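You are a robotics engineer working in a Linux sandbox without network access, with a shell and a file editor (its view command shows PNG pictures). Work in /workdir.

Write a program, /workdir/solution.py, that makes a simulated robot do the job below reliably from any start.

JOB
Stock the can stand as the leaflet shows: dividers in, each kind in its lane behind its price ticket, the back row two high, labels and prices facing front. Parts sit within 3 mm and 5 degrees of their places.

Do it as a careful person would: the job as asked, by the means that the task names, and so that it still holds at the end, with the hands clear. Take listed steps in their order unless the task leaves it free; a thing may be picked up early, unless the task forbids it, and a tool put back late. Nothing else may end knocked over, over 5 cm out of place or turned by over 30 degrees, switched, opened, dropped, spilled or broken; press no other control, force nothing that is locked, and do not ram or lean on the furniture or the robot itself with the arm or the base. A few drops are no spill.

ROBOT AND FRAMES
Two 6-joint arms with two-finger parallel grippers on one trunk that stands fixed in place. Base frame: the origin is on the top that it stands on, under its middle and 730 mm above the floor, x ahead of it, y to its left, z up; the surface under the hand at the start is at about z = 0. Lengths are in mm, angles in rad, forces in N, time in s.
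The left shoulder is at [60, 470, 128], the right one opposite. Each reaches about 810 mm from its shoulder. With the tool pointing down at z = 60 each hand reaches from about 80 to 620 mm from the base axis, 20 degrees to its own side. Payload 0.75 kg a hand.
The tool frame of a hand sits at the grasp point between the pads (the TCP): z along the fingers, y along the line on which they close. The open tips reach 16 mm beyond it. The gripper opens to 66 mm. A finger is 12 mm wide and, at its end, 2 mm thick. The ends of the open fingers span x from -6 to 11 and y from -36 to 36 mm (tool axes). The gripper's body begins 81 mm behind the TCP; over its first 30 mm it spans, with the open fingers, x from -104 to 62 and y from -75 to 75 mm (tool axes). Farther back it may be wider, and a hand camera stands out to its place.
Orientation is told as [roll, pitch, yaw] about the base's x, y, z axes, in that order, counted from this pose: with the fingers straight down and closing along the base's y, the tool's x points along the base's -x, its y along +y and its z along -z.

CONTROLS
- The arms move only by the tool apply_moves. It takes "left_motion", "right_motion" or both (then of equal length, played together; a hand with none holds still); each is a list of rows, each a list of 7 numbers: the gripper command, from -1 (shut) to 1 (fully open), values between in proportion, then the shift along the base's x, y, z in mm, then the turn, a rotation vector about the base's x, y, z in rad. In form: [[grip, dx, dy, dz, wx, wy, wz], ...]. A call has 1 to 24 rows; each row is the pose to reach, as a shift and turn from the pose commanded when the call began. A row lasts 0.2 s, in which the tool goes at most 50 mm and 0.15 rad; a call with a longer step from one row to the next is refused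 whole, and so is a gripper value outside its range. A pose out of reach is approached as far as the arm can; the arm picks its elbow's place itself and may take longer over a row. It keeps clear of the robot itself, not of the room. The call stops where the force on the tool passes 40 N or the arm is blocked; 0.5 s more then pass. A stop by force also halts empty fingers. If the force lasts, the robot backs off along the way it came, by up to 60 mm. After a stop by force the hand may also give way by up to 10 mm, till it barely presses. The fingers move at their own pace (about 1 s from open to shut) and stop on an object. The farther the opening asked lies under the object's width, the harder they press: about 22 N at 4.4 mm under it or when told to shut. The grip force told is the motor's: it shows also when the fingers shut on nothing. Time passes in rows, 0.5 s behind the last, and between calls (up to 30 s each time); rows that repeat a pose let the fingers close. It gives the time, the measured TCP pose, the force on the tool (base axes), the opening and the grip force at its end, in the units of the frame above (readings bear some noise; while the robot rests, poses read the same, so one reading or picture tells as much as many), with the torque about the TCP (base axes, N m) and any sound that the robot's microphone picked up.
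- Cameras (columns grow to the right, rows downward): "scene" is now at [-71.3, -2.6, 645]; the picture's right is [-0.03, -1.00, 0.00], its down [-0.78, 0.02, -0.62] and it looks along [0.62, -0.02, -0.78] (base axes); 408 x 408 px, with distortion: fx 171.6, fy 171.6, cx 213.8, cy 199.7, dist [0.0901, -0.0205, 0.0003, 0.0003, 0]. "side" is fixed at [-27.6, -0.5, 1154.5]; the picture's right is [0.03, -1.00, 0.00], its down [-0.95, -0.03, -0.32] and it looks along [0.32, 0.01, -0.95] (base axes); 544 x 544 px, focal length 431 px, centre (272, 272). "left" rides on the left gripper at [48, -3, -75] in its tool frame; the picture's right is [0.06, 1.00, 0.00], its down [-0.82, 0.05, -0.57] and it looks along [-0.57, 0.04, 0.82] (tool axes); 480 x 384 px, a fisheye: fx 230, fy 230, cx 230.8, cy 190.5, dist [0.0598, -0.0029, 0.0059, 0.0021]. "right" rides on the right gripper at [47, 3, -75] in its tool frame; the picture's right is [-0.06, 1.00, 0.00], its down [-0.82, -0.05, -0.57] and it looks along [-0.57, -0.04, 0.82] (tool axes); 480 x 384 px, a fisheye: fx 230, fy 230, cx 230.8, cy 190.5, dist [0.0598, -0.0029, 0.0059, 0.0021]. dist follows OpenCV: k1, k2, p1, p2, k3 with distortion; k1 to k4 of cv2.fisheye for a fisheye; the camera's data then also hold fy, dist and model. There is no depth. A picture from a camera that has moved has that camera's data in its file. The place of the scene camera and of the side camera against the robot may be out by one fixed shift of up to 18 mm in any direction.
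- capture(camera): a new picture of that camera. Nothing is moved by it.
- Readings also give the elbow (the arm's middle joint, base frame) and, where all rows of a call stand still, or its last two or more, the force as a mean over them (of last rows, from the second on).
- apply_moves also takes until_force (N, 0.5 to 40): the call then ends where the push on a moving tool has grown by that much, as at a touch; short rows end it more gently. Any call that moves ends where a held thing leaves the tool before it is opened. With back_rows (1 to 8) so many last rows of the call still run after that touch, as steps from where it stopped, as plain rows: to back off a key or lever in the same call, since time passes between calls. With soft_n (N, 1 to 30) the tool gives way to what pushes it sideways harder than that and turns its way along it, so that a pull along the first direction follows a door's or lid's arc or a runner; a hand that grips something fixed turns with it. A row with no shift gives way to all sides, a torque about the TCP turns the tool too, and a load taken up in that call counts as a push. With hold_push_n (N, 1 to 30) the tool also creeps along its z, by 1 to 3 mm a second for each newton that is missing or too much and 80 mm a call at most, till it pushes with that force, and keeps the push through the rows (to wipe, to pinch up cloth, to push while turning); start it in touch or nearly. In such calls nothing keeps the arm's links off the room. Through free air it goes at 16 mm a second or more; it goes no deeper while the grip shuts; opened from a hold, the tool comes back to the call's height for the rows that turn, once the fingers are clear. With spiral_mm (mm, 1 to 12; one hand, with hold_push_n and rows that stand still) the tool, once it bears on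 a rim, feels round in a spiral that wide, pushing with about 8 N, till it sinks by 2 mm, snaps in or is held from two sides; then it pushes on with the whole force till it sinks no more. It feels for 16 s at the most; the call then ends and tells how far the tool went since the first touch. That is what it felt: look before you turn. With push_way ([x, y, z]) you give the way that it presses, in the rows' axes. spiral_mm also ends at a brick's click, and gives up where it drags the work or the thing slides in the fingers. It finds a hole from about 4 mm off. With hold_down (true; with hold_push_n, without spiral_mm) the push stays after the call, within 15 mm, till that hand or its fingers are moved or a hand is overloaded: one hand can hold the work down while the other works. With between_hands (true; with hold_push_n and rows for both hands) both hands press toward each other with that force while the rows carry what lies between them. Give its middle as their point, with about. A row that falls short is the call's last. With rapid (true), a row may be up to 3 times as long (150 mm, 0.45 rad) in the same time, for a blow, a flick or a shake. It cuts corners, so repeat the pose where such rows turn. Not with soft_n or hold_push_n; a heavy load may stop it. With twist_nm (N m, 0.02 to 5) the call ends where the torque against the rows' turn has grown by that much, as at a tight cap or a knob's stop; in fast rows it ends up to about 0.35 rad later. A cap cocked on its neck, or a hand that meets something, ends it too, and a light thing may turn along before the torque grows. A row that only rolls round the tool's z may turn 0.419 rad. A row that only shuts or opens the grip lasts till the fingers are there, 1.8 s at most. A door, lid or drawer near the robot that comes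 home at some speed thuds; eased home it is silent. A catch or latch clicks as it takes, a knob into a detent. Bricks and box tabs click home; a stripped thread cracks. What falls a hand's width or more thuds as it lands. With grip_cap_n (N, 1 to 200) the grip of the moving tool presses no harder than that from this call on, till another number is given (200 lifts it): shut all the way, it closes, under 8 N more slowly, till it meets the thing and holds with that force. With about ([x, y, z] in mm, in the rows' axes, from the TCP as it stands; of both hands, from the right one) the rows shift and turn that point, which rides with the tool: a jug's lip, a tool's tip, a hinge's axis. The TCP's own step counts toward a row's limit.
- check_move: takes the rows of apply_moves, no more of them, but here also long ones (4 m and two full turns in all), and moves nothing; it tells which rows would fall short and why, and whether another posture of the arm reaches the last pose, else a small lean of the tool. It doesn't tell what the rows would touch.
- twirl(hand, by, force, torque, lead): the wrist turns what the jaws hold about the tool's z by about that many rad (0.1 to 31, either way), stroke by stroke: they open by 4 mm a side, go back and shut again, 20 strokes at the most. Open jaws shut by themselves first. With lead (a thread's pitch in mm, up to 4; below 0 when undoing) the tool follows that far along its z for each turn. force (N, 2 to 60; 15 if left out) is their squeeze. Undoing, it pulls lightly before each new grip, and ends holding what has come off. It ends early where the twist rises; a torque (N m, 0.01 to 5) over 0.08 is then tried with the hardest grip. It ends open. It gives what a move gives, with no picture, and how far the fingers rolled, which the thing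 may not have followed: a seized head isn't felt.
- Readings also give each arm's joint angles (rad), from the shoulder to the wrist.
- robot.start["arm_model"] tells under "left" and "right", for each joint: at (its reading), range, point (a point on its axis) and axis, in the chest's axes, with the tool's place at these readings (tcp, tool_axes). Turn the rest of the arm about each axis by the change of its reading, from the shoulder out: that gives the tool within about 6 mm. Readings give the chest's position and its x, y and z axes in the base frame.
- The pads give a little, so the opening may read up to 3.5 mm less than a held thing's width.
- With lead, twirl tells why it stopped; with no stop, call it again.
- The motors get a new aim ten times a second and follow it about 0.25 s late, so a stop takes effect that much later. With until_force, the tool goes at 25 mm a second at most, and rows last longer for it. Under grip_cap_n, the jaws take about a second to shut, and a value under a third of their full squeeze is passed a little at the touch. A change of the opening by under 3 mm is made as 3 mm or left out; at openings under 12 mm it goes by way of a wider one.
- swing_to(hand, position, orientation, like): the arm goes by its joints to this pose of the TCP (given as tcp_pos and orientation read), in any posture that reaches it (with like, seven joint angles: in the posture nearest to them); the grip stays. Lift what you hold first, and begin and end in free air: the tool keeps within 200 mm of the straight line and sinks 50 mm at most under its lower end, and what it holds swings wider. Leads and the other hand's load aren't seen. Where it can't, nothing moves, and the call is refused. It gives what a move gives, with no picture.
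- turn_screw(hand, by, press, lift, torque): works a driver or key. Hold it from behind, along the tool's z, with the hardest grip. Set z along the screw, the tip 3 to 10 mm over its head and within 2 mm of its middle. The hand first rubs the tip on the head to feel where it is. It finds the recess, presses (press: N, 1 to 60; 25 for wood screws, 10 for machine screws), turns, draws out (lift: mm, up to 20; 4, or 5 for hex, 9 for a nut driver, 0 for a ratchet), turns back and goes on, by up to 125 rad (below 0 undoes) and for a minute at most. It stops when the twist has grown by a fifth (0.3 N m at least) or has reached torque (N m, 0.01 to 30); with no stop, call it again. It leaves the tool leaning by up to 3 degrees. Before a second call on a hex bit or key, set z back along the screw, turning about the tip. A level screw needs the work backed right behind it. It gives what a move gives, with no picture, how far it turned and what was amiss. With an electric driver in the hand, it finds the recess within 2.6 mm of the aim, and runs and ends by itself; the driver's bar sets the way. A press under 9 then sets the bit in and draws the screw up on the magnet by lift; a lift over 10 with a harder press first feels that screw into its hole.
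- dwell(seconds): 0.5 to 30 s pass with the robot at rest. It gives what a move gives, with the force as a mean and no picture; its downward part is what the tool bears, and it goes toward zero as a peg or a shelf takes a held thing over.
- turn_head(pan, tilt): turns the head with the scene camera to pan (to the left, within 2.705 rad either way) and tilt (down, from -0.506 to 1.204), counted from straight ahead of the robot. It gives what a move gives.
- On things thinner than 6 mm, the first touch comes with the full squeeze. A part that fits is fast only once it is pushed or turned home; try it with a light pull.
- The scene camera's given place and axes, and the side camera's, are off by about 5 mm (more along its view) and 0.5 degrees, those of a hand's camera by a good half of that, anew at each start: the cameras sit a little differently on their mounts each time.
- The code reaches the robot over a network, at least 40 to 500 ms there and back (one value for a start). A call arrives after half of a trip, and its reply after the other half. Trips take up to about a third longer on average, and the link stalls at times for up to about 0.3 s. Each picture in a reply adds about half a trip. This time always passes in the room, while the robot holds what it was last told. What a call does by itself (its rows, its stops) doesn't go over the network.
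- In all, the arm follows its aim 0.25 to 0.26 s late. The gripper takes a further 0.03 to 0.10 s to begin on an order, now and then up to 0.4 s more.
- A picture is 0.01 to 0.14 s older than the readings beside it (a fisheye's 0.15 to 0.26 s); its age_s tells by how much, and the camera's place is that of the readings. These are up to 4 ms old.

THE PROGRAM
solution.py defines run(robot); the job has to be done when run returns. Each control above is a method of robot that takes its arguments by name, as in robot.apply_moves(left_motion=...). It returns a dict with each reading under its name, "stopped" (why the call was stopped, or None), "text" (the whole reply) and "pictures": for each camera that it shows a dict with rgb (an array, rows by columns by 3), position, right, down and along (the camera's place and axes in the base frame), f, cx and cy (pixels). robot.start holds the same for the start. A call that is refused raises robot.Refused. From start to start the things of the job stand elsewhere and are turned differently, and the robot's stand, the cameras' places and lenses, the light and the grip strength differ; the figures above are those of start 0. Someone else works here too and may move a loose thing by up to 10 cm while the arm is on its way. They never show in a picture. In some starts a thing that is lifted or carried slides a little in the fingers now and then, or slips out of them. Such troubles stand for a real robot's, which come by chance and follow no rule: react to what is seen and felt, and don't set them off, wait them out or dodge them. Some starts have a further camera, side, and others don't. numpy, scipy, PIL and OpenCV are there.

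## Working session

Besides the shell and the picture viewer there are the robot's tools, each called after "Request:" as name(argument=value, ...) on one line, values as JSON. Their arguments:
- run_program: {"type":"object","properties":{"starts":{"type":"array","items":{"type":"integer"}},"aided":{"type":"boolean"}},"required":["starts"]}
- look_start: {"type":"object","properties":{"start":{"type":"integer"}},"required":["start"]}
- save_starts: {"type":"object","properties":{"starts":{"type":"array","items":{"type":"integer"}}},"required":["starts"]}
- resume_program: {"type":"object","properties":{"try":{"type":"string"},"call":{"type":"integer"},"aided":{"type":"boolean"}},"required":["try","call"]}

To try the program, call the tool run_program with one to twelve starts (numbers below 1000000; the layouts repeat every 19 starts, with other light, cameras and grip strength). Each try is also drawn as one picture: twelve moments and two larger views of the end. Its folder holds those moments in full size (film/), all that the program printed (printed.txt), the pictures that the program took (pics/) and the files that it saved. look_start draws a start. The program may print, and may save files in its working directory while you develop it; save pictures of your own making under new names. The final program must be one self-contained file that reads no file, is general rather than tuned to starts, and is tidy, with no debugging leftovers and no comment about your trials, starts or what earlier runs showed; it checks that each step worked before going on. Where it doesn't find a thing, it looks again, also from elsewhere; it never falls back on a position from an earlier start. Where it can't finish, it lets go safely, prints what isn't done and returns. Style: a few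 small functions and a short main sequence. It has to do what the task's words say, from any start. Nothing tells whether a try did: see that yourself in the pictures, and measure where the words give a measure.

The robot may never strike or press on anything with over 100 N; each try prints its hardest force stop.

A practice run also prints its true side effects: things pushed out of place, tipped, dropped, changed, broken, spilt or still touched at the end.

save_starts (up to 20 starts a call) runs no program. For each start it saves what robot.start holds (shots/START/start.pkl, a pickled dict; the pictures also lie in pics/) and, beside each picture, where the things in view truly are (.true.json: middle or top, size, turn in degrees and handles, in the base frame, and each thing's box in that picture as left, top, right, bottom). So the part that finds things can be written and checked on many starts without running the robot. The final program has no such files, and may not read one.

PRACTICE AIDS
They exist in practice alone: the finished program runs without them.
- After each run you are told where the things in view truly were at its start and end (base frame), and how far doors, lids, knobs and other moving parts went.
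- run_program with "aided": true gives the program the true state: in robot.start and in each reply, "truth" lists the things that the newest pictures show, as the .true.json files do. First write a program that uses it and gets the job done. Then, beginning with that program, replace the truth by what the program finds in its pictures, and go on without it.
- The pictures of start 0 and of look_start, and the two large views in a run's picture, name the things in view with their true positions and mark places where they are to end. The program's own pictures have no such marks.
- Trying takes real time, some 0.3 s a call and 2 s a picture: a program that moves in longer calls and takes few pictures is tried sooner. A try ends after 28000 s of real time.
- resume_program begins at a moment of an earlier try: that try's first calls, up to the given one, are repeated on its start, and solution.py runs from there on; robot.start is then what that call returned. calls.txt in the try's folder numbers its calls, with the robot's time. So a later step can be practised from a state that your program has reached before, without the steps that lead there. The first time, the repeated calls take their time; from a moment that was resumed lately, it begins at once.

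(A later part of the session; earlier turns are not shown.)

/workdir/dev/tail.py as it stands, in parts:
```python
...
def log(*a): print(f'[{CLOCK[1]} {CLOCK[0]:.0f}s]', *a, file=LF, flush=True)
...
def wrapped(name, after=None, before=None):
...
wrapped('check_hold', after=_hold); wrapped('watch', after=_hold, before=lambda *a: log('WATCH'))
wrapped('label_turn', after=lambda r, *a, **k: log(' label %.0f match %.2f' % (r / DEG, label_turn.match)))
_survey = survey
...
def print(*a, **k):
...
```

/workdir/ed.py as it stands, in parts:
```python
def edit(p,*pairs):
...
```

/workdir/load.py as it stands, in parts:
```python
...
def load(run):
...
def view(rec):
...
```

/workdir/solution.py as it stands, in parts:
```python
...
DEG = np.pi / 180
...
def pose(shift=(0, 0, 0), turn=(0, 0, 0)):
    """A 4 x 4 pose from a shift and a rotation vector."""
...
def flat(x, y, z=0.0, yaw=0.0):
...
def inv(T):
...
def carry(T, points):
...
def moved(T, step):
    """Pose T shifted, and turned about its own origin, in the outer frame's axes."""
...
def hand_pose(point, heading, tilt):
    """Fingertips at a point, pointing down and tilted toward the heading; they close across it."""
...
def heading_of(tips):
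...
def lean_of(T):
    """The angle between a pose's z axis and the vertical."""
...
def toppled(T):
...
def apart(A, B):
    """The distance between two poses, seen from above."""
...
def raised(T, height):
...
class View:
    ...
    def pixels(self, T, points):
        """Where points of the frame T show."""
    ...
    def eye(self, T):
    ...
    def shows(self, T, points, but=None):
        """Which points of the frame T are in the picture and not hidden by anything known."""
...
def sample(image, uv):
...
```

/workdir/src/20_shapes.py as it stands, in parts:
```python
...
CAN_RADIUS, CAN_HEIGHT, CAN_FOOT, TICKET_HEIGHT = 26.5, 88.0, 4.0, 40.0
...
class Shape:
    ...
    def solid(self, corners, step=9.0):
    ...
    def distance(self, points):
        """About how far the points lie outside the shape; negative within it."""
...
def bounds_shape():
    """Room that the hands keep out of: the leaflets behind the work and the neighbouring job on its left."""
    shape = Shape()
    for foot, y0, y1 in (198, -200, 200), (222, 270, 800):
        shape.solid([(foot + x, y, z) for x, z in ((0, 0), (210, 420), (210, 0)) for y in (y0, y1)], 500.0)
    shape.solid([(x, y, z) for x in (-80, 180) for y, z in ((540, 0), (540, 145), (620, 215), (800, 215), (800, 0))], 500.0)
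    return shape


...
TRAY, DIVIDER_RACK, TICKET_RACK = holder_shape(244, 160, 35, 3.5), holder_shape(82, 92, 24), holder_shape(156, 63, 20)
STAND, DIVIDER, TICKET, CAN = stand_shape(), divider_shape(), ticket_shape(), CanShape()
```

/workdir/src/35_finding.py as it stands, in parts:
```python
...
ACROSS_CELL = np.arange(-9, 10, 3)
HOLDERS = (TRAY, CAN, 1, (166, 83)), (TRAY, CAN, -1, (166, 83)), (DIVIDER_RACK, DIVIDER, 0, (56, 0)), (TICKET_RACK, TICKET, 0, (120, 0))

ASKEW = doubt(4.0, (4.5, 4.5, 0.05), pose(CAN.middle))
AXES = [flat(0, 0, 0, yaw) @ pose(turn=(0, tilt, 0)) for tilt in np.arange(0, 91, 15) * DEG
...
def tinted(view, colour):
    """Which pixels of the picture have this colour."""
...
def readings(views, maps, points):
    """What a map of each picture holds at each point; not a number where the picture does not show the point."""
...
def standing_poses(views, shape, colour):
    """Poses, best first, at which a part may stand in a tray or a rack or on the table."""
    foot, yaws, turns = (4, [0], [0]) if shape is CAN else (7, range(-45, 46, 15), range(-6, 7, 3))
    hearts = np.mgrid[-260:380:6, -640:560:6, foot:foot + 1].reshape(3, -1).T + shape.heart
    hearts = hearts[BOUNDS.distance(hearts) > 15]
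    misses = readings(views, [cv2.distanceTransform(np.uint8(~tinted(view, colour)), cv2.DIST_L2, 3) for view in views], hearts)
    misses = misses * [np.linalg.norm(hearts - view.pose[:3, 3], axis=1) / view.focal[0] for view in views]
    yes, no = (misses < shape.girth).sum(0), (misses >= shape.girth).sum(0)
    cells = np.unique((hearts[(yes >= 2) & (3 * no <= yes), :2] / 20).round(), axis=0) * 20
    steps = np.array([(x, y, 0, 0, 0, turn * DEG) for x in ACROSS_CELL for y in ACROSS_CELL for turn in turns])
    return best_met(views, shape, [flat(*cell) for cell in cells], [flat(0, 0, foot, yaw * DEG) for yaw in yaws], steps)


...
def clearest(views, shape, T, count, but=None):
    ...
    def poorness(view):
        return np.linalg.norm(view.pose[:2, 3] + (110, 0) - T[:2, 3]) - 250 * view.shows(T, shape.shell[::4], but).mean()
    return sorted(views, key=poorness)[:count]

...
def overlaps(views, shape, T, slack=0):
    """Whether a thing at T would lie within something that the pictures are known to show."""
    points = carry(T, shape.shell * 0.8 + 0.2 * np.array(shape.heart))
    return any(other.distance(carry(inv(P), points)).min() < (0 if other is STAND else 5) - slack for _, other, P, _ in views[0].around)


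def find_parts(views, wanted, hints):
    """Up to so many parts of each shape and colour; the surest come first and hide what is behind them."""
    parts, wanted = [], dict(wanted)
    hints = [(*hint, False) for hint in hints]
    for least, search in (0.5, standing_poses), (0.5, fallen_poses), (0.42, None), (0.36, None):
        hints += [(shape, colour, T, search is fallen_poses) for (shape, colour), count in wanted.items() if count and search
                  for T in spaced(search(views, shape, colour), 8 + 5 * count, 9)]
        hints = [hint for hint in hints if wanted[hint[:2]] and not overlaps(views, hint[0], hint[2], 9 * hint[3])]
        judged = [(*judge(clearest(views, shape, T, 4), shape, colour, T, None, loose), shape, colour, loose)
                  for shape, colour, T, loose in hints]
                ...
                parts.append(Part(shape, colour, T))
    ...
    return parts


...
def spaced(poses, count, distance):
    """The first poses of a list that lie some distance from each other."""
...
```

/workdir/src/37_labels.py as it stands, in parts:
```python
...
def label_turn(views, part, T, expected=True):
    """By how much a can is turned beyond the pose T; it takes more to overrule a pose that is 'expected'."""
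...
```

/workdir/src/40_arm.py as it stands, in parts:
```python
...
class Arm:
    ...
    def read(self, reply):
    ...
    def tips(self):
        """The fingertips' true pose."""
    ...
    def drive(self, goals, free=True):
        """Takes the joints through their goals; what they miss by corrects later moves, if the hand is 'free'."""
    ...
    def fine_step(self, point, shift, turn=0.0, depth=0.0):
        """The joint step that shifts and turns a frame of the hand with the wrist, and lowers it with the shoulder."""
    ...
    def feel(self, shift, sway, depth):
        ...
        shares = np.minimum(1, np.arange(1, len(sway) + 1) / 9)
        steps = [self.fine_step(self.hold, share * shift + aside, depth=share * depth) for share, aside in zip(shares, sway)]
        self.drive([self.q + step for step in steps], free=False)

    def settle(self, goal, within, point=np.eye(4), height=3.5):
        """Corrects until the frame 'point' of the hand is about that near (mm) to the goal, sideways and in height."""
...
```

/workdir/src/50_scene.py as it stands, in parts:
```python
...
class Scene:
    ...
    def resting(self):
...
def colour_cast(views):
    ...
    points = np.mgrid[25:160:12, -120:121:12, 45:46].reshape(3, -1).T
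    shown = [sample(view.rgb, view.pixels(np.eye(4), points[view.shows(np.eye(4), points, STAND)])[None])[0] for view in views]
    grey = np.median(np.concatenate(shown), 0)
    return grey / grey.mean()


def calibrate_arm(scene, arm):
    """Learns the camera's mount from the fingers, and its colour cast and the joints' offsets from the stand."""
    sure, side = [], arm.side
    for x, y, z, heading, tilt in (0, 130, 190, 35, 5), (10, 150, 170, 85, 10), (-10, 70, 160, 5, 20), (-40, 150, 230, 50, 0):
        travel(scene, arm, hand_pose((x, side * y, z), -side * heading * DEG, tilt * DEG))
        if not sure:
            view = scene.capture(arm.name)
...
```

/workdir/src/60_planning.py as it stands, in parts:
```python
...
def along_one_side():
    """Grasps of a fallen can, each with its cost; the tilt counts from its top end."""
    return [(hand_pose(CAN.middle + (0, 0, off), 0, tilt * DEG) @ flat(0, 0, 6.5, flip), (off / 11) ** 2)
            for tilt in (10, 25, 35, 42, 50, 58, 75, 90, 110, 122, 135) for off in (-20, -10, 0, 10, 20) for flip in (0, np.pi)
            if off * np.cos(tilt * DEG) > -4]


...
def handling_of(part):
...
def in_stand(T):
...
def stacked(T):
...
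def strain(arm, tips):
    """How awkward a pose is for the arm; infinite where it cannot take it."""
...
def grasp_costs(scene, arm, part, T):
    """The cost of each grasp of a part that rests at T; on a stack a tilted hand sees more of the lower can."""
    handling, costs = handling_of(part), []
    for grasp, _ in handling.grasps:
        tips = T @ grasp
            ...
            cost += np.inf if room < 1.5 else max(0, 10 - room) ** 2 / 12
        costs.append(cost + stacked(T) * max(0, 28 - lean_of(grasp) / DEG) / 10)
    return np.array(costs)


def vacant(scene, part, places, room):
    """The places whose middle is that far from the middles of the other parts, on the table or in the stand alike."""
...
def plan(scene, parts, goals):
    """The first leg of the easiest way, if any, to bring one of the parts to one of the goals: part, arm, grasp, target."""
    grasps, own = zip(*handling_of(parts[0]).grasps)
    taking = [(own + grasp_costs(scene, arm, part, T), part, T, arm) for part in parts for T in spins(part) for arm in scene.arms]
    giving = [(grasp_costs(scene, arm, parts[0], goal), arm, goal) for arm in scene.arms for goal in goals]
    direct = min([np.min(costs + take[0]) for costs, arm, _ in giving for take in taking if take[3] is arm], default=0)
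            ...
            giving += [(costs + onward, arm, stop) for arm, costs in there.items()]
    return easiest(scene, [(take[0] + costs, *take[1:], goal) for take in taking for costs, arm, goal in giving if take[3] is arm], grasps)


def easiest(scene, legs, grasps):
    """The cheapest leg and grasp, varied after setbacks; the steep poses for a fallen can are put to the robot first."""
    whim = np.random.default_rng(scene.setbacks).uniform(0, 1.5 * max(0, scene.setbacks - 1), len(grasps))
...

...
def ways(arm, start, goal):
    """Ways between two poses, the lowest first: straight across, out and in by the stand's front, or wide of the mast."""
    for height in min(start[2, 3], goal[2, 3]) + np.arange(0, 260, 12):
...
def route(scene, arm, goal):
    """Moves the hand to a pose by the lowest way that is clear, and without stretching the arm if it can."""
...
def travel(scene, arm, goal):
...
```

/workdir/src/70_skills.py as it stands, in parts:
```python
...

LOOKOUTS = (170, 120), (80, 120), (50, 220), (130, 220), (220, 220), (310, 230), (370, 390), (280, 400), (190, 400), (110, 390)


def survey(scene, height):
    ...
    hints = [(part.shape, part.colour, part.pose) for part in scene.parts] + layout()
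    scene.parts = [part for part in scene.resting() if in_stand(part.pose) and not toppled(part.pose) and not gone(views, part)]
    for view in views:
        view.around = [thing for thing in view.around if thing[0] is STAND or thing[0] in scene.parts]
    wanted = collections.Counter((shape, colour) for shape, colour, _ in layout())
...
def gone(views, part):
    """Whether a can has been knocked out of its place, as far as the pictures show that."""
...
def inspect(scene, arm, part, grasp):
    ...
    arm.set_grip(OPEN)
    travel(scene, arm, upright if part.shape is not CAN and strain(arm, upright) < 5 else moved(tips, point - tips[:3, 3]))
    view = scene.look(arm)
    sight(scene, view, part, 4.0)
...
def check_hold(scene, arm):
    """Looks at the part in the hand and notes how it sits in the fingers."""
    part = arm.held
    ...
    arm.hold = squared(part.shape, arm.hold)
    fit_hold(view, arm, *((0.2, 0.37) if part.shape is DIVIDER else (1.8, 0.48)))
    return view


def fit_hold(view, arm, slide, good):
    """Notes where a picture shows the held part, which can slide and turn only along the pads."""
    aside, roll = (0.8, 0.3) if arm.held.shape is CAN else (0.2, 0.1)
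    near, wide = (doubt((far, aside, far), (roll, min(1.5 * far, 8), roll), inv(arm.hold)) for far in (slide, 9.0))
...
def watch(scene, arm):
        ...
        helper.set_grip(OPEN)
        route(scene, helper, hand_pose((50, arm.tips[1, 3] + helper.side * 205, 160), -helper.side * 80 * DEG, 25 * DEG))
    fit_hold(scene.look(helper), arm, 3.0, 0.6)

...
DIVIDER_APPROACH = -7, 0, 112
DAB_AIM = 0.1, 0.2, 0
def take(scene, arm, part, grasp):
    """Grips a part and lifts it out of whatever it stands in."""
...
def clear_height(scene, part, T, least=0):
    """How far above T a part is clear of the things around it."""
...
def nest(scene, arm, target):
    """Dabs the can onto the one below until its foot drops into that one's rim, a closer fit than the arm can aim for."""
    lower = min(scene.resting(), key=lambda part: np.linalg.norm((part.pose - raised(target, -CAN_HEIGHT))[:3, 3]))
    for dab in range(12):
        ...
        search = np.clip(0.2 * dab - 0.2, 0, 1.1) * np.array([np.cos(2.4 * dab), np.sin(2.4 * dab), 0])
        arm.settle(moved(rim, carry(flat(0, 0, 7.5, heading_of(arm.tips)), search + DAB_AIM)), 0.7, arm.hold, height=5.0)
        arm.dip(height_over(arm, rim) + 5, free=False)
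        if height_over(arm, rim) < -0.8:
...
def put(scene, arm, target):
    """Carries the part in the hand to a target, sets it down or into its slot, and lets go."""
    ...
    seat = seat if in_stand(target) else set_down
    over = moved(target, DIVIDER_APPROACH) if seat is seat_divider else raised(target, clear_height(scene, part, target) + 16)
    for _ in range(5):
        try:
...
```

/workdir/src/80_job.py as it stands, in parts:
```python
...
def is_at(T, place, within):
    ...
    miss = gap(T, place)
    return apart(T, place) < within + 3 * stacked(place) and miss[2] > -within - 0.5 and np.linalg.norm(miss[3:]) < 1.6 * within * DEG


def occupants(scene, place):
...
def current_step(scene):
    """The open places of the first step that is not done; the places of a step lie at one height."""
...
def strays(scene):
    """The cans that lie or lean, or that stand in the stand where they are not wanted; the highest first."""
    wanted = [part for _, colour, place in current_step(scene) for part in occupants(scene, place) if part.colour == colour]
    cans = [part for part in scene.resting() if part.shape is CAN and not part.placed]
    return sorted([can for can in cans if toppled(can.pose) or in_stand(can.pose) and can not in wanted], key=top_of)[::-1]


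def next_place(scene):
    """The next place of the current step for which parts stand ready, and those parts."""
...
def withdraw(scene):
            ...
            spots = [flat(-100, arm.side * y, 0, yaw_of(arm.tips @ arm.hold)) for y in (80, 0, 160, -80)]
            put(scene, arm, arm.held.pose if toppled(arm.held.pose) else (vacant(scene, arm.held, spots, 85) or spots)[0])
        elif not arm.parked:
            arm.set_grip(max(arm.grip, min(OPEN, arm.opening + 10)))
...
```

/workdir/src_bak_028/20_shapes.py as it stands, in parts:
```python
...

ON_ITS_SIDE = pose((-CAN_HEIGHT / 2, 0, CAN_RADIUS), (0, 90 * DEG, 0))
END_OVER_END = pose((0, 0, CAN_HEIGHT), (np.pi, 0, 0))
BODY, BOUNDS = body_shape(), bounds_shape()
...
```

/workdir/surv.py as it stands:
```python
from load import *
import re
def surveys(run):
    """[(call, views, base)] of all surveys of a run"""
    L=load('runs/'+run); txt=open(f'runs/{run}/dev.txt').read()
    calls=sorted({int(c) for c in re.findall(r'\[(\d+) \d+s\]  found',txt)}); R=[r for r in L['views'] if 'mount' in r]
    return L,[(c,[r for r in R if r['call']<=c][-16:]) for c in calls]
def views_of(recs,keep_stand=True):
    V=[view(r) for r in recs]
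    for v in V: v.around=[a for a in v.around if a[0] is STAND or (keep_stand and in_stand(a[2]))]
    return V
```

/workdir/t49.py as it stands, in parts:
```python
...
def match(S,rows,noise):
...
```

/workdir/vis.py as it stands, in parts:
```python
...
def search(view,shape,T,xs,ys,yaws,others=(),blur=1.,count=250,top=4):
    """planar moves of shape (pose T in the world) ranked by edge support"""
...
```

```bash
cd /workdir && python3 - <<'E'
import pickle,numpy as np
np.set_printoptions(precision=2,suppress=True,linewidth=170)
o=pickle.load(open('/workdir/t91.pkl','rb'))
for t in 0,10,20,28,35:
  for n in (2,3):
    r=[x for x in o if x[5]==t and x[7]==n]
    if r:
        d=np.array([x[9]-x[8] for x in r]); m=np.array([x[10] for x in r]); print(t,n,len(r),'match',np.percentile(m,[0,5,25,50]),'err',np.percentile(abs(d[m>.36]),[50,90,100]) if (m>.36).any() else '')
print([(round(x[10],2),round(x[9]-x[8],1)) for x in o if .2<x[10]<.6])
E
cat t9.py; cat t9_hold.txt | cut -c1-250 | head -8; awk 'length>120' src/*.py | wc -l;  awk 'length>130' src/*.py | wc -l
```

```text
0 2 21 match [0. 0. 0. 0.] err 
0 3 21 match [0. 0. 0. 0.] err 
10 2 25 match [0.49 0.5  0.73 0.81] err [0.24 0.76 1.05]
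10 3 25 match [0.45 0.48 0.74 0.81] err [0.25 0.54 1.15]
20 2 48 match [0.64 0.78 0.86 0.87] err [0.27 0.6  0.71]
20 3 48 match [0.6  0.77 0.84 0.86] err [0.26 0.62 0.99]
28 2 53 match [0.64 0.67 0.72 0.83] err [0.25 0.67 1.65]
28 3 53 match [0.61 0.65 0.69 0.82] err [0.31 0.8  1.02]
35 2 25 match [0.17 0.55 0.7  0.85] err [0.16 0.59 0.83]
35 3 25 match [0.   0.03 0.31 0.69] err [0.2  0.54 0.65]
[(np.float64(0.6), np.float64(-0.3)), (np.float64(0.28), np.float64(-0.7)), (np.float64(0.46), np.float64(-0.8)), (np.float64(0.49), np.float64(0.3)), (np.float64(0.47), np.float64(0.0)), (np.float64(0.51), np.float64(-0.2)), (np.float64(0.52), np.float64(-0.4)), (np.float64(0.5), np.float64(-0.2)), (np.float64(0.56), np.float64(-0.6)), (np.float64(0.59), np.float64(-0.1)), (np.float64(0.27), np.float64(-0.3)), (np.float64(0.31), np.float64(0.1)), (np.float64(0.58), np.float64(-0.5)), (np.float64(0.23), np.float64(-0.5)), (np.float64(0.27), np.float64(-1.0)), (np.float64(0.53), np.float64(0.0)), (np.float64(0.54), np.float64(-0.1)), (np.float64(0.59), np.float64(-0.9)), (np.float64(0.57), np.float64(-0.3)), (np.float64(0.55), np.float64(-0.9)), (np.float64(0.6), np.float64(0.1)), (np.float64(0.27), np.float64(-0.1)), (np.float64(0.45), np.float64(-0.7)), (np.float64(0.5), np.float64(-0.2)), (np.float64(0.45), np.float64(-0.5))]
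# offline dry run of the planner on all layouts
from load import *
import types,time,sys
LAY=pickle.load(open('layouts.pkl','rb'))
def mk(s):
    base,P=LAY[s]; st=pickle.load(open(f'shots/{s}/start.pkl','rb')); sc=Scene(types.SimpleNamespace(start=st,check_move=lambda **k:{'text':''})); sc.state[:2]=base[:2,3]
    sc.parts=[Part(SH[n],k,T) for n,k,T in P]
    def get(k): return [p for p in sc.parts if p.shape is CAN and p.colour==k]
    b,r,y,g=map(get,('blue','red','yellow','green'))
    def add(k,a,b_,c,yaw): sc.parts.append(Part(CAN,k,flat(*(a.pose+b_.pose-c.pose)[:3,3],yaw)))
    b.sort(key=lambda p:p.pose[0,3]); r.sort(key=lambda p:-p.pose[1,3]); y.sort(key=lambda p:p.pose[0,3]); g.sort(key=lambda p:p.pose[0,3])
    add('red',b[0],r[1],r[0],yaw_of(r[1].pose)+.3); add('yellow',y[0],y[1],g[1],yaw_of(y[0].pose)-.3); add('green',g[0],y[1],g[1],yaw_of(g[0].pose)+.3)
    sc.holders=find_holders(sc.parts)
    return sc
if __name__=='__main__':
  for s in map(int,sys.argv[1:]) if len(sys.argv)>1 else LAY:
    sc=mk(s); out=[]; t=time.time()
    for shape,colour,place in layout():
        ch=None; o=colour[0]+shape.name[0]
        for i in range(4):
            parts=[p for p in sc.parts if (p.shape,p.colour,p.placed)==(shape,colour,False)]
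            try: part,arm,grasp,target=plan(sc,[ch] if ch else parts,[place])
            except Trouble: o+=' FAIL'; part=ch or parts[0]; part.pose=place; break
            o+=':%s%.0f/%.0f'%(arm.name[0].upper(),heading_of(grasp)/DEG,np.degrees(np.arccos(-grasp[2,2])))+'/%.0f'%np.linalg.norm(arm.wrist(target@grasp)); part.pose=target; ch=part
            if target is place: break
        part.placed=True; out.append(o)
    print(s,'%.0fs'%(time.time()-t),*out)
0 6s wd:L0/30/555:R0/30/461 wd:L0/30/555 wd:L0/20/517 bt:R90/20/546 yt:R90/0/553 rt:R90/0/495 gt:R90/0/439 yc:R45/35/510 rc:L-75/35/549 gc:R45/10/506 bc:L-45/20/496 yc:R15/28/513 rc:L-75/28/519 gc:R60/20/406 bc:L-60/20/436 yc:R45/35/542 rc:L-60/0/465
1 6s wd:L0/30/548:R0/30/471 wd:L0/30/548 wd:L0/20/510 bt:R90/20/556 yt:R90/10/530 rt:R90/0/505 gt:R90/0/449 yc:R60/35/518 rc:L-75/35/543 gc:R45/10/514 bc:L-45/10/528 yc:R15/28/523 rc:L-60/20/538 gc:R60/20/414 bc:L-60/20/430 yc:R75/35/559 rc:L-30/0/45
3 9s wd:L0/30/541:R0/20/450 wd:L0/30/541 wd:L0/20/496 bt:R90/10/553 yt:R90/0/525 rt:R90/0/464 gt:R90/0/406 yc:R15/28/527 rc:L-90/35/536 gc:R60/0/501 bc:L-45/10/504 yc:R15/10/530 rc:L-60/20/528 gc:R60/20/369 bc:L60/20/520 yc:R-255/28/568 rc:L-45/0/455
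4 14s wd:L0/40/543:R0/30/416 wd:L0/40/543:R0/30/470 wd:L0/40/543 bt:R90/10/529 yt:R90/0/504 rt:R90/0/449 gt:R90/0/399 yc:R15/28/513 rc:L-60/10/493:R45/10/517 gc:R60/0/513 bc:L-45/28/523 yc:R15/10/511 rc:L-60/10/493:R60/20/416 gc:R60/20/373 bc:L-30/20
5 9s wd:L0/30/546:R0/20/428 wd:L0/30/546:R0/20/481 wd:L0/40/530 bt:R90/0/553 yt:R90/0/494 rt:R90/0/438 gt:R90/0/385 yc:R30/20/516 rc:L-60/10/482:R60/10/503 gc:R60/0/495 bc:L-45/28/504 yc:R15/10/501 rc:L-75/35/541 gc:R60/20/357 bc:L-30/20/488 yc:R30/2
6 14s wd:L0/40/542:R0/30/420 wd:L0/40/542:R0/30/473 wd:L0/40/542 bt:R90/10/533 yt:R90/0/508 rt:R90/0/453 gt:R90/0/402 yc:R15/28/516 rc:L-60/10/492:R45/10/520 gc:R60/0/516 bc:L-30/28/529 yc:R15/10/514 rc:L-60/10/492:R60/20/420 gc:R60/20/376 bc:L-60/20
7 14s wd:L0/30/552:R0/30/420 wd:L0/40/535:R0/30/474 wd:L0/40/535 bt:R90/10/534 yt:R90/0/509 rt:R90/0/453 gt:R90/0/402 yc:R15/28/517 rc:L-60/10/485:R45/10/519 gc:R60/0/514 bc:L-45/28/515 yc:R15/10/515 rc:L-60/10/485:R60/20/419 gc:R60/20/375 bc:L-60/20
8 9s wd:L0/40/546:R0/30/468 wd:L0/40/546 wd:L0/20/525 bt:R90/20/552 yt:R90/10/527 rt:R90/0/502 gt:R90/0/447 yc:R45/35/517 rc:L-45/0/471:R60/28/496 gc:R45/10/515 bc:L-45/20/507 yc:R15/28/518 rc:L-75/35/503 gc:R60/20/414 bc:L-60/20/446 yc:R75/35/560 rc
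50
28
```

```bash
cd /workdir && cat ed.py && awk 'length>120 {print FILENAME": "FNR": "length}' src/*.py | grep -v 36_inks | tr '\n' ';' ; cat t83.py | head -40; grep -n "leaning\|\.score\|scene.head\|label_turn.match" *.py dev/*.py src/*.py | grep -v "^core\|^solution" | cut -c1-110
```

```text
def edit(p,*pairs):
    p='src/'+p; s=open(p).read()
    for a,b in zip(pairs[::2],pairs[1::2]):
        assert s.count(a)==1,(p,s.count(a),a[:70]); s=s.replace(a,b)
    open(p,'w').write(s)
src/20_shapes.py: 196: 124;src/35_finding.py: 7: 136;src/35_finding.py: 62: 128;src/35_finding.py: 101: 121;src/35_finding.py: 132: 136;src/35_finding.py: 140: 125;src/40_arm.py: 191: 125;src/50_scene.py: 91: 127;src/50_scene.py: 99: 126;src/60_planning.py: 21: 127;src/60_planning.py: 114: 124;src/60_planning.py: 116: 130;src/60_planning.py: 125: 139;src/60_planning.py: 129: 121;src/60_planning.py: 180: 122;src/70_skills.py: 5: 127;src/70_skills.py: 17: 128;src/70_skills.py: 80: 123;src/70_skills.py: 120: 121;src/70_skills.py: 233: 122;src/70_skills.py: 243: 121;src/70_skills.py: 259: 126;src/80_job.py: 19: 134;src/80_job.py: 38: 124;src/80_job.py: 40: 123;src/80_job.py: 92: 122;# offline: surveys (20 views) with fallen cans
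from surv import *
import time,sys
def offline(run,call,show=False):
    L=load('runs/'+run); R=[r for r in L['views'] if 'mount' in r and r['call']>call][:20 if run>'028' else 16]; V=views_of(R); t=time.time()
    wanted=collections.Counter((s,c) for s,c,_ in layout()); wanted.subtract((a[1],a[0][0]) for a in V[0].around[1:])
    P=find_parts(V,wanted,layout()); base=base_of(R[-1]['state'])
    print(run,call,'%.0f s'%(time.time()-t), len(P),'of',sum(wanted.values()),'min %.2f'%min([p.score for p in P]+[1]))
    tr={t['name']+str(np.round(np.array(t['centre'])/20)):t for r in R for t in r['truth'] or []}
    for t_ in tr.values():
        if t_['tilt']>5: print('   TRUE',t_['name'],carry(base,t_['centre']),'tilt',t_['tilt'],'yaw',t_['yaw'])
    for p in P:
        o=''
        if toppled(p.pose): o='up %.2f vs %.2f tilt %.0f yaw %.0f'%(right_way_up(V,p,p.pose),right_way_up(V,p,p.pose@END_OVER_END),np.degrees(np.arccos(p.pose[2,2])),np.degrees(np.arctan2(*p.pose[1::-1,2])))
        if o or show or p.pose[2,3]>12: print('  ',p,'%.2f'%p.score,carry(p.pose,p.shape.middle),o)
    return L,V,P
CASES='031_start49:377 031_start54:385 031_start53:437 031_start52:670 031_start50:492 031_start52:420 031_start54:512 031_start54:633 031_start49:612 031_start53:630 029_start42:796 029_start45:548 026_start7:642 026_start0:434 026_start0:930 031_start52:735'.split()
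if __name__=='__main__':
    A=sys.argv[1:]
    for a in CASES[int(A[0])::2] if len(A[0])==1 else A:
        run,call=a.split(':'); offline(run,int(call))
t5.py:13:        out.append('%s%s %.0f|%.2f'%(p.colour[0],p.shape.name[0],d,p.score))
t53.py:7:    p=Part(CAN,o['colour'],T); t=label_turn([v],p,T@flat(0,0,0,-4*DEG))/DEG; m=label_turn.match
t53.py:9:    R[o['colour'],o['held']].append((t-4,m,t2-60,label_turn.match))
t66.py:12:        if d>9 or p.score<0.47: o+=' %s%s%.2f'%(p.colour[0],p.shape.name[0],p.score)+('@%d,%d'%tuple
t80.py:16:            sc,T=judge(V,CAN,p.colour,p.pose,p); t=label_turn(V,p,T); o+=' %s %.2f/%.1f/%.0f/%.2f'%(
t81.py:11:        print('  ',p,'%.2f'%p.score,carry(p.pose,CAN.middle),o)
t83.py:8:    print(run,call,'%.0f s'%(time.time()-t), len(P),'of',sum(wanted.values()),'min %.2f'%min([p.score
t83.py:15:        if o or show or p.pose[2,3]>12: print('  ',p,'%.2f'%p.score,carry(p.pose,p.shape.middle),o)
t86.py:13:        _,_,P=offline(run,call); K[g[0]]=[(p.shape.name.upper(),p.pose) for p in P if not toppled(p.
dev/m1.py:4:    scene.capture('scene').rec['pose'] = None; LOG['head'] = scene.head
dev/tail.py:82:wrapped('label_turn', after=lambda r, *a, **k: log(' label %.0f match %.2f' % (r / DEG, label_t
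dev/tail.py:86:    finally: [log(' found', p, '%.2f' % p.score, d6(six(p.pose))[[0, 1, 2, 5]], 'LYING %s %s' %
src/20_shapes.py:210:def leaning(slope):
src/20_shapes.py:216:ON_ITS_SIDE = leaning(0.0)
src/35_finding.py:86:    """Poses, best first, at which a can may have come to rest after a fall: at any heigh
src/35_finding.py:148:                parts[-1].score = score
src/37_labels.py:41:    label_turn.match = match.max()
src/50_scene.py:83:            scene.head = inv(fit.pose)
```

```bash
cd /workdir && python3 t9.py 0 3 4 9 13 > t9_before.txt; cat > e1.py <<'E'
from ed import edit
edit('20_shapes.py',
'''    shape.solid([(x, y, z) for x in (-80, 180) for y, z in ((540, 0), (540, 145), (620, 215), (800, 215), (800, 0))], 500.0)
''','''    neighbour = (540, 0), (540, 145), (620, 215), (800, 215), (800, 0)
    shape.solid([(x, y, z) for x in (-80, 180) for y, z in neighbour], 500.0)
''',
'''def leaning(slope):
    """The pose of a can on its side whose middle is over the origin and whose lower end is on the table."""
    height = CAN_HEIGHT / 2 * abs(np.sin(slope)) + CAN_RADIUS * np.cos(slope)
    return pose((0, 0, height), (0, 90 * DEG - slope, 0)) @ pose((0, 0, -CAN_HEIGHT / 2))


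ON_ITS_SIDE = leaning(0.0)
''','''ON_ITS_SIDE = pose((-CAN_HEIGHT / 2, 0, CAN_RADIUS), (0, 90 * DEG, 0))
''')
edit('35_finding.py',
'''HOLDERS = (TRAY, CAN, 1, (166, 83)), (TRAY, CAN, -1, (166, 83)), (DIVIDER_RACK, DIVIDER, 0, (56, 0)), (TICKET_RACK, TICKET, 0, (120, 0))

''','''HOLDERS = [(TRAY, CAN, 1, (166, 83)), (TRAY, CAN, -1, (166, 83)),
           (DIVIDER_RACK, DIVIDER, 0, (56, 0)), (TICKET_RACK, TICKET, 0, (120, 0))]
''',
'''    misses = readings(views, [cv2.distanceTransform(np.uint8(~tinted(view, colour)), cv2.DIST_L2, 3) for view in views], hearts)
    misses = misses * [np.linalg.norm(hearts - view.pose[:3, 3], axis=1) / view.focal[0] for view in views]
''','''    to_colour = [cv2.distanceTransform(np.uint8(~tinted(view, colour)), cv2.DIST_L2, 3) for view in views]
    scales = [np.linalg.norm(hearts - view.pose[:3, 3], axis=1) / view.focal[0] for view in views]
    misses = readings(views, to_colour, hearts) * scales
''',
'''        return np.linalg.norm(view.pose[:2, 3] + (110, 0) - T[:2, 3]) - 250 * view.shows(T, shape.shell[::4], but).mean()
''','''        shown = view.shows(T, shape.shell[::4], but).mean()
        return np.linalg.norm(view.pose[:2, 3] + (110, 0) - T[:2, 3]) - 250 * shown
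''',
'''    return any(other.distance(carry(inv(P), points)).min() < (0 if other is STAND else 5) - slack for _, other, P, _ in views[0].around)
''','''    return any(other.distance(carry(inv(P), points)).min() < (0 if other is STAND else 5) - slack
               for _, other, P, _ in views[0].around)
''',
'''        hints += [(shape, colour, T, search is fallen_poses) for (shape, colour), count in wanted.items() if count and search
                  for T in spaced(search(views, shape, colour), 8 + 5 * count, 9)]
''','''        for (shape, colour), count in wanted.items():
            poses = spaced(search(views, shape, colour), 8 + 5 * count, 9) if count and search else []
            hints += [(shape, colour, T, search is fallen_poses) for T in poses]
''',
'''                parts[-1].score = score
''','')
edit('37_labels.py','''    label_turn.match = match.max()
''','')
edit('40_arm.py',
'''        steps = [self.fine_step(self.hold, share * shift + aside, depth=share * depth) for share, aside in zip(shares, sway)]
        self.drive([self.q + step for step in steps], free=False)
''','''        self.drive([self.q + self.fine_step(self.hold, share * shift + aside, depth=share * depth)
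                    for share, aside in zip(shares, sway)], free=False)
''')
edit('50_scene.py','''            scene.head = inv(fit.pose)
''','',
'''    shown = [sample(view.rgb, view.pixels(np.eye(4), points[view.shows(np.eye(4), points, STAND)])[None])[0] for view in views]
    grey = np.median(np.concatenate(shown), 0)
''','''    shown = [view.pixels(np.eye(4), points[view.shows(np.eye(4), points, STAND)]) for view in views]
    grey = np.median(np.concatenate([sample(view.rgb, uv[None])[0] for view, uv in zip(views, shown)]), 0)
''',
'''    sure, side = [], arm.side
    for x, y, z, heading, tilt in (0, 130, 190, 35, 5), (10, 150, 170, 85, 10), (-10, 70, 160, 5, 20), (-40, 150, 230, 50, 0):
''','''    sure, side = [], arm.side
    vantages = (0, 130, 190, 35, 5), (10, 150, 170, 85, 10), (-10, 70, 160, 5, 20), (-40, 150, 230, 50, 0)
    for x, y, z, heading, tilt in vantages:
''')
edit('60_planning.py',
'''    return [(hand_pose(CAN.middle + (0, 0, off), 0, tilt * DEG) @ flat(0, 0, 6.5, flip), (off / 11) ** 2)
            for tilt in (10, 25, 35, 42, 50, 58, 75, 90, 110, 122, 135) for off in (-20, -10, 0, 10, 20) for flip in (0, np.pi)
            if off * np.cos(tilt * DEG) > -4]
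''','''    tilts = np.array([10, 25, 35, 42, 50, 58, 75, 90, 110, 122, 135]) * DEG
    return [(hand_pose(CAN.middle + (0, 0, off), 0, tilt) @ flat(0, 0, 6.5, flip), (off / 11) ** 2)
            for tilt, off, flip in itertools.product(tilts, range(-20, 21, 10), (0, np.pi)) if off * np.cos(tilt) > -4]
''',
'''    """The cost of each grasp of a part that rests at T; on a stack a tilted hand sees more of the lower can."""
    handling, costs = handling_of(part), []
''','''    """The cost of each grasp of a part at T; a tilted hand sees a can's label and, on a stack, the lower can."""
    handling, costs = handling_of(part), []
    least_tilt = 28 if stacked(T) else 10 if part.shape is CAN and in_stand(T) else 0
''',
'''stacked(T) * max(0, 28 - lean_of(grasp) / DEG) / 10)''','''max(0, least_tilt - lean_of(grasp) / DEG) / 10)''',
'''    """The first leg of the easiest way, if any, to bring one of the parts to one of the goals: part, arm, grasp, target."""
    grasps, own = zip(*handling_of(parts[0]).grasps)
    taking = [(own + grasp_costs(scene, arm, part, T), part, T, arm) for part in parts for T in spins(part) for arm in scene.arms]
''','''    """The first leg (part, arm, grasp, target) of the easiest way, if any, for one of the parts to one of the goals."""
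    grasps, own = zip(*handling_of(parts[0]).grasps)
    taking = [(own + grasp_costs(scene, arm, part, T), part, T, arm)
              for part in parts for T in spins(part) for arm in scene.arms]
''',
'''    return easiest(scene, [(take[0] + costs, *take[1:], goal) for take in taking for costs, arm, goal in giving if take[3] is arm], grasps)
''','''    legs = [(take[0] + costs, *take[1:], goal) for take in taking for costs, arm, goal in giving if take[3] is arm]
    return easiest(scene, legs, grasps)
''',
'''"""The cheapest leg and grasp, varied after setbacks; the steep poses for a fallen can are put to the robot first."""''',
'''"""The cheapest leg and grasp, varied after setbacks; the robot checks the steep poses for a fallen can first."""''',
'''"""Ways between two poses, the lowest first: straight across, out and in by the stand's front, or wide of the mast."""''',
'''"""Ways between two poses, the lowest first: straight across, by the stand's front, or wide of the mast."""''')
edit('70_skills.py',
'''LOOKOUTS = (170, 120), (80, 120), (50, 220), (130, 220), (220, 220), (310, 230), (370, 390), (280, 400), (190, 400), (110, 390)
''','''LOOKOUTS = [(170, 120), (80, 120), (50, 220), (130, 220), (220, 220),
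            (310, 230), (370, 390), (280, 400), (190, 400), (110, 390)]
''',
'''    scene.parts = [part for part in scene.resting() if in_stand(part.pose) and not toppled(part.pose) and not gone(views, part)]
''','''    scene.parts = [part for part in scene.resting()
                   if in_stand(part.pose) and not toppled(part.pose) and not gone(views, part)]
''',
'''    travel(scene, arm, upright if part.shape is not CAN and strain(arm, upright) < 5 else moved(tips, point - tips[:3, 3]))
''','''    easy = part.shape is not CAN and strain(arm, upright) < 5
    travel(scene, arm, upright if easy else moved(tips, point - tips[:3, 3]))
''',
'''        route(scene, helper, hand_pose((50, arm.tips[1, 3] + helper.side * 205, 160), -helper.side * 80 * DEG, 25 * DEG))
''','''        spot = 50, arm.tips[1, 3] + helper.side * 205, 160
        route(scene, helper, hand_pose(spot, -helper.side * 80 * DEG, 25 * DEG))
''',
'''    """Dabs the can onto the one below until its foot drops into that one's rim, a closer fit than the arm can aim for."""
''','''    """Dabs the can onto the one below until its foot drops into that one's rim, a closer fit than the arm's aim."""
''',
'''        arm.settle(moved(rim, carry(flat(0, 0, 7.5, heading_of(arm.tips)), search + DAB_AIM)), 0.7, arm.hold, height=5.0)
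''','''        aim = moved(rim, carry(flat(0, 0, 7.5, heading_of(arm.tips)), search + DAB_AIM))
        arm.settle(aim, 0.7, arm.hold, height=5.0)
''',
'''    over = moved(target, DIVIDER_APPROACH) if seat is seat_divider else raised(target, clear_height(scene, part, target) + 16)
''','''    over = moved(target, DIVIDER_APPROACH if seat is seat_divider else (0, 0, clear_height(scene, part, target) + 16))
''',
'''    fit_hold(view, arm, *((0.2, 0.37) if part.shape is DIVIDER else (1.8, 0.48)))
    return view
''','''    fit_hold(view, arm, *((0.2, 0.37) if part.shape is DIVIDER else (1.8, 0.48)))
    if part.shape is CAN and not toppled(part.pose):
        turn = label_turn([view], part, arm.tips @ arm.hold)
        if 1.5 * DEG < abs(turn) < 10 * DEG:
            arm.hold = arm.hold @ flat(0, 0, 0, turn)
    return view
''',
'''    """Looks at the part in the hand and notes how it sits in the fingers."""''',
'''    """Looks at the part in the hand and notes how it sits in the fingers; a can may also have turned there."""''')
edit('80_job.py',
'''    return apart(T, place) < within + 3 * stacked(place) and miss[2] > -within - 0.5 and np.linalg.norm(miss[3:]) < 1.6 * within * DEG
''','''    near = apart(T, place) < within + 3 * stacked(place) and miss[2] > -within - 0.5
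    return near and np.linalg.norm(miss[3:]) < 1.6 * within * DEG
''',
'''    wanted = [part for _, colour, place in current_step(scene) for part in occupants(scene, place) if part.colour == colour]
    cans = [part for part in scene.resting() if part.shape is CAN and not part.placed]
    return sorted([can for can in cans if toppled(can.pose) or in_stand(can.pose) and can not in wanted], key=top_of)[::-1]
''','''    wanted = [part for _, colour, place in current_step(scene)
              for part in occupants(scene, place) if part.colour == colour]
    cans = [part for part in scene.resting() if part.shape is CAN and not part.placed]
    cans = [can for can in cans if toppled(can.pose) or in_stand(can.pose) and can not in wanted]
    return sorted(cans, key=top_of, reverse=True)
''',
'''            put(scene, arm, arm.held.pose if toppled(arm.held.pose) else (vacant(scene, arm.held, spots, 85) or spots)[0])
''','''            spots = vacant(scene, arm.held, spots, 85) or spots
            put(scene, arm, arm.held.pose if toppled(arm.held.pose) else spots[0])
''')
E
python3 e1.py && python3 - <<'E'
s=open('/workdir/dev/tail.py').read()
s=s.replace("""wrapped('label_turn', after=lambda r, *a, **k: log(' label %.0f match %.2f' % (r / DEG, label_turn.match)))""",
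"""LAST = {}
wrapped('label_match', after=lambda r, *a: LAST.update(match=r.max()))
wrapped('label_turn', after=lambda r, *a, **k: log(' label %.0f match %.2f' % (r / DEG, LAST['match'])))
wrapped('judge', after=lambda r, *a: LAST.update({r[1].tobytes(): r[0]}))
wrapped('find_parts', after=lambda r, *a: [setattr(p, 'score', LAST[p.pose.tobytes()]) for p in r])""")
open('/workdir/dev/tail.py','w').write(s)
s=open('/workdir/surv.py').read()
open('/workdir/surv.py','w').write(s+'''
_judge,_find,_SC=core.judge,core.find_parts,{}
def _j(*a):
    r=_judge(*a); _SC[r[1].tobytes()]=r[0]; return r
def find_parts(*a):
    P=_find(*a)
    for p in P: p.score=_SC[p.pose.tobytes()]
    return P
core.judge=_j
''')
E
./build.sh && python3 t9.py 0 3 4 9 13 > t9_after.txt; diff <(tr ' ' '\n' < t9_before.txt) <(tr ' ' '\n' < t9_after.txt) | grep '^[<>]' | tr '\n' ' '; awk 'length>120 {print FILENAME": "FNR": "length}' src/*.py | grep -v 36_inks; python3 -m pyflakes solution.py 2>&1 | head
```

```text
< gc:R60/0/501 > gc:R45/10/466 < gc:R60/0/513 > gc:R45/10/478 < gc:R60/0/509 > gc:R45/10/473 
python3.13: No module named pyflakes
```

```bash
cd /workdir && cp -r src src_bak_033
```

```text
(no output)
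```

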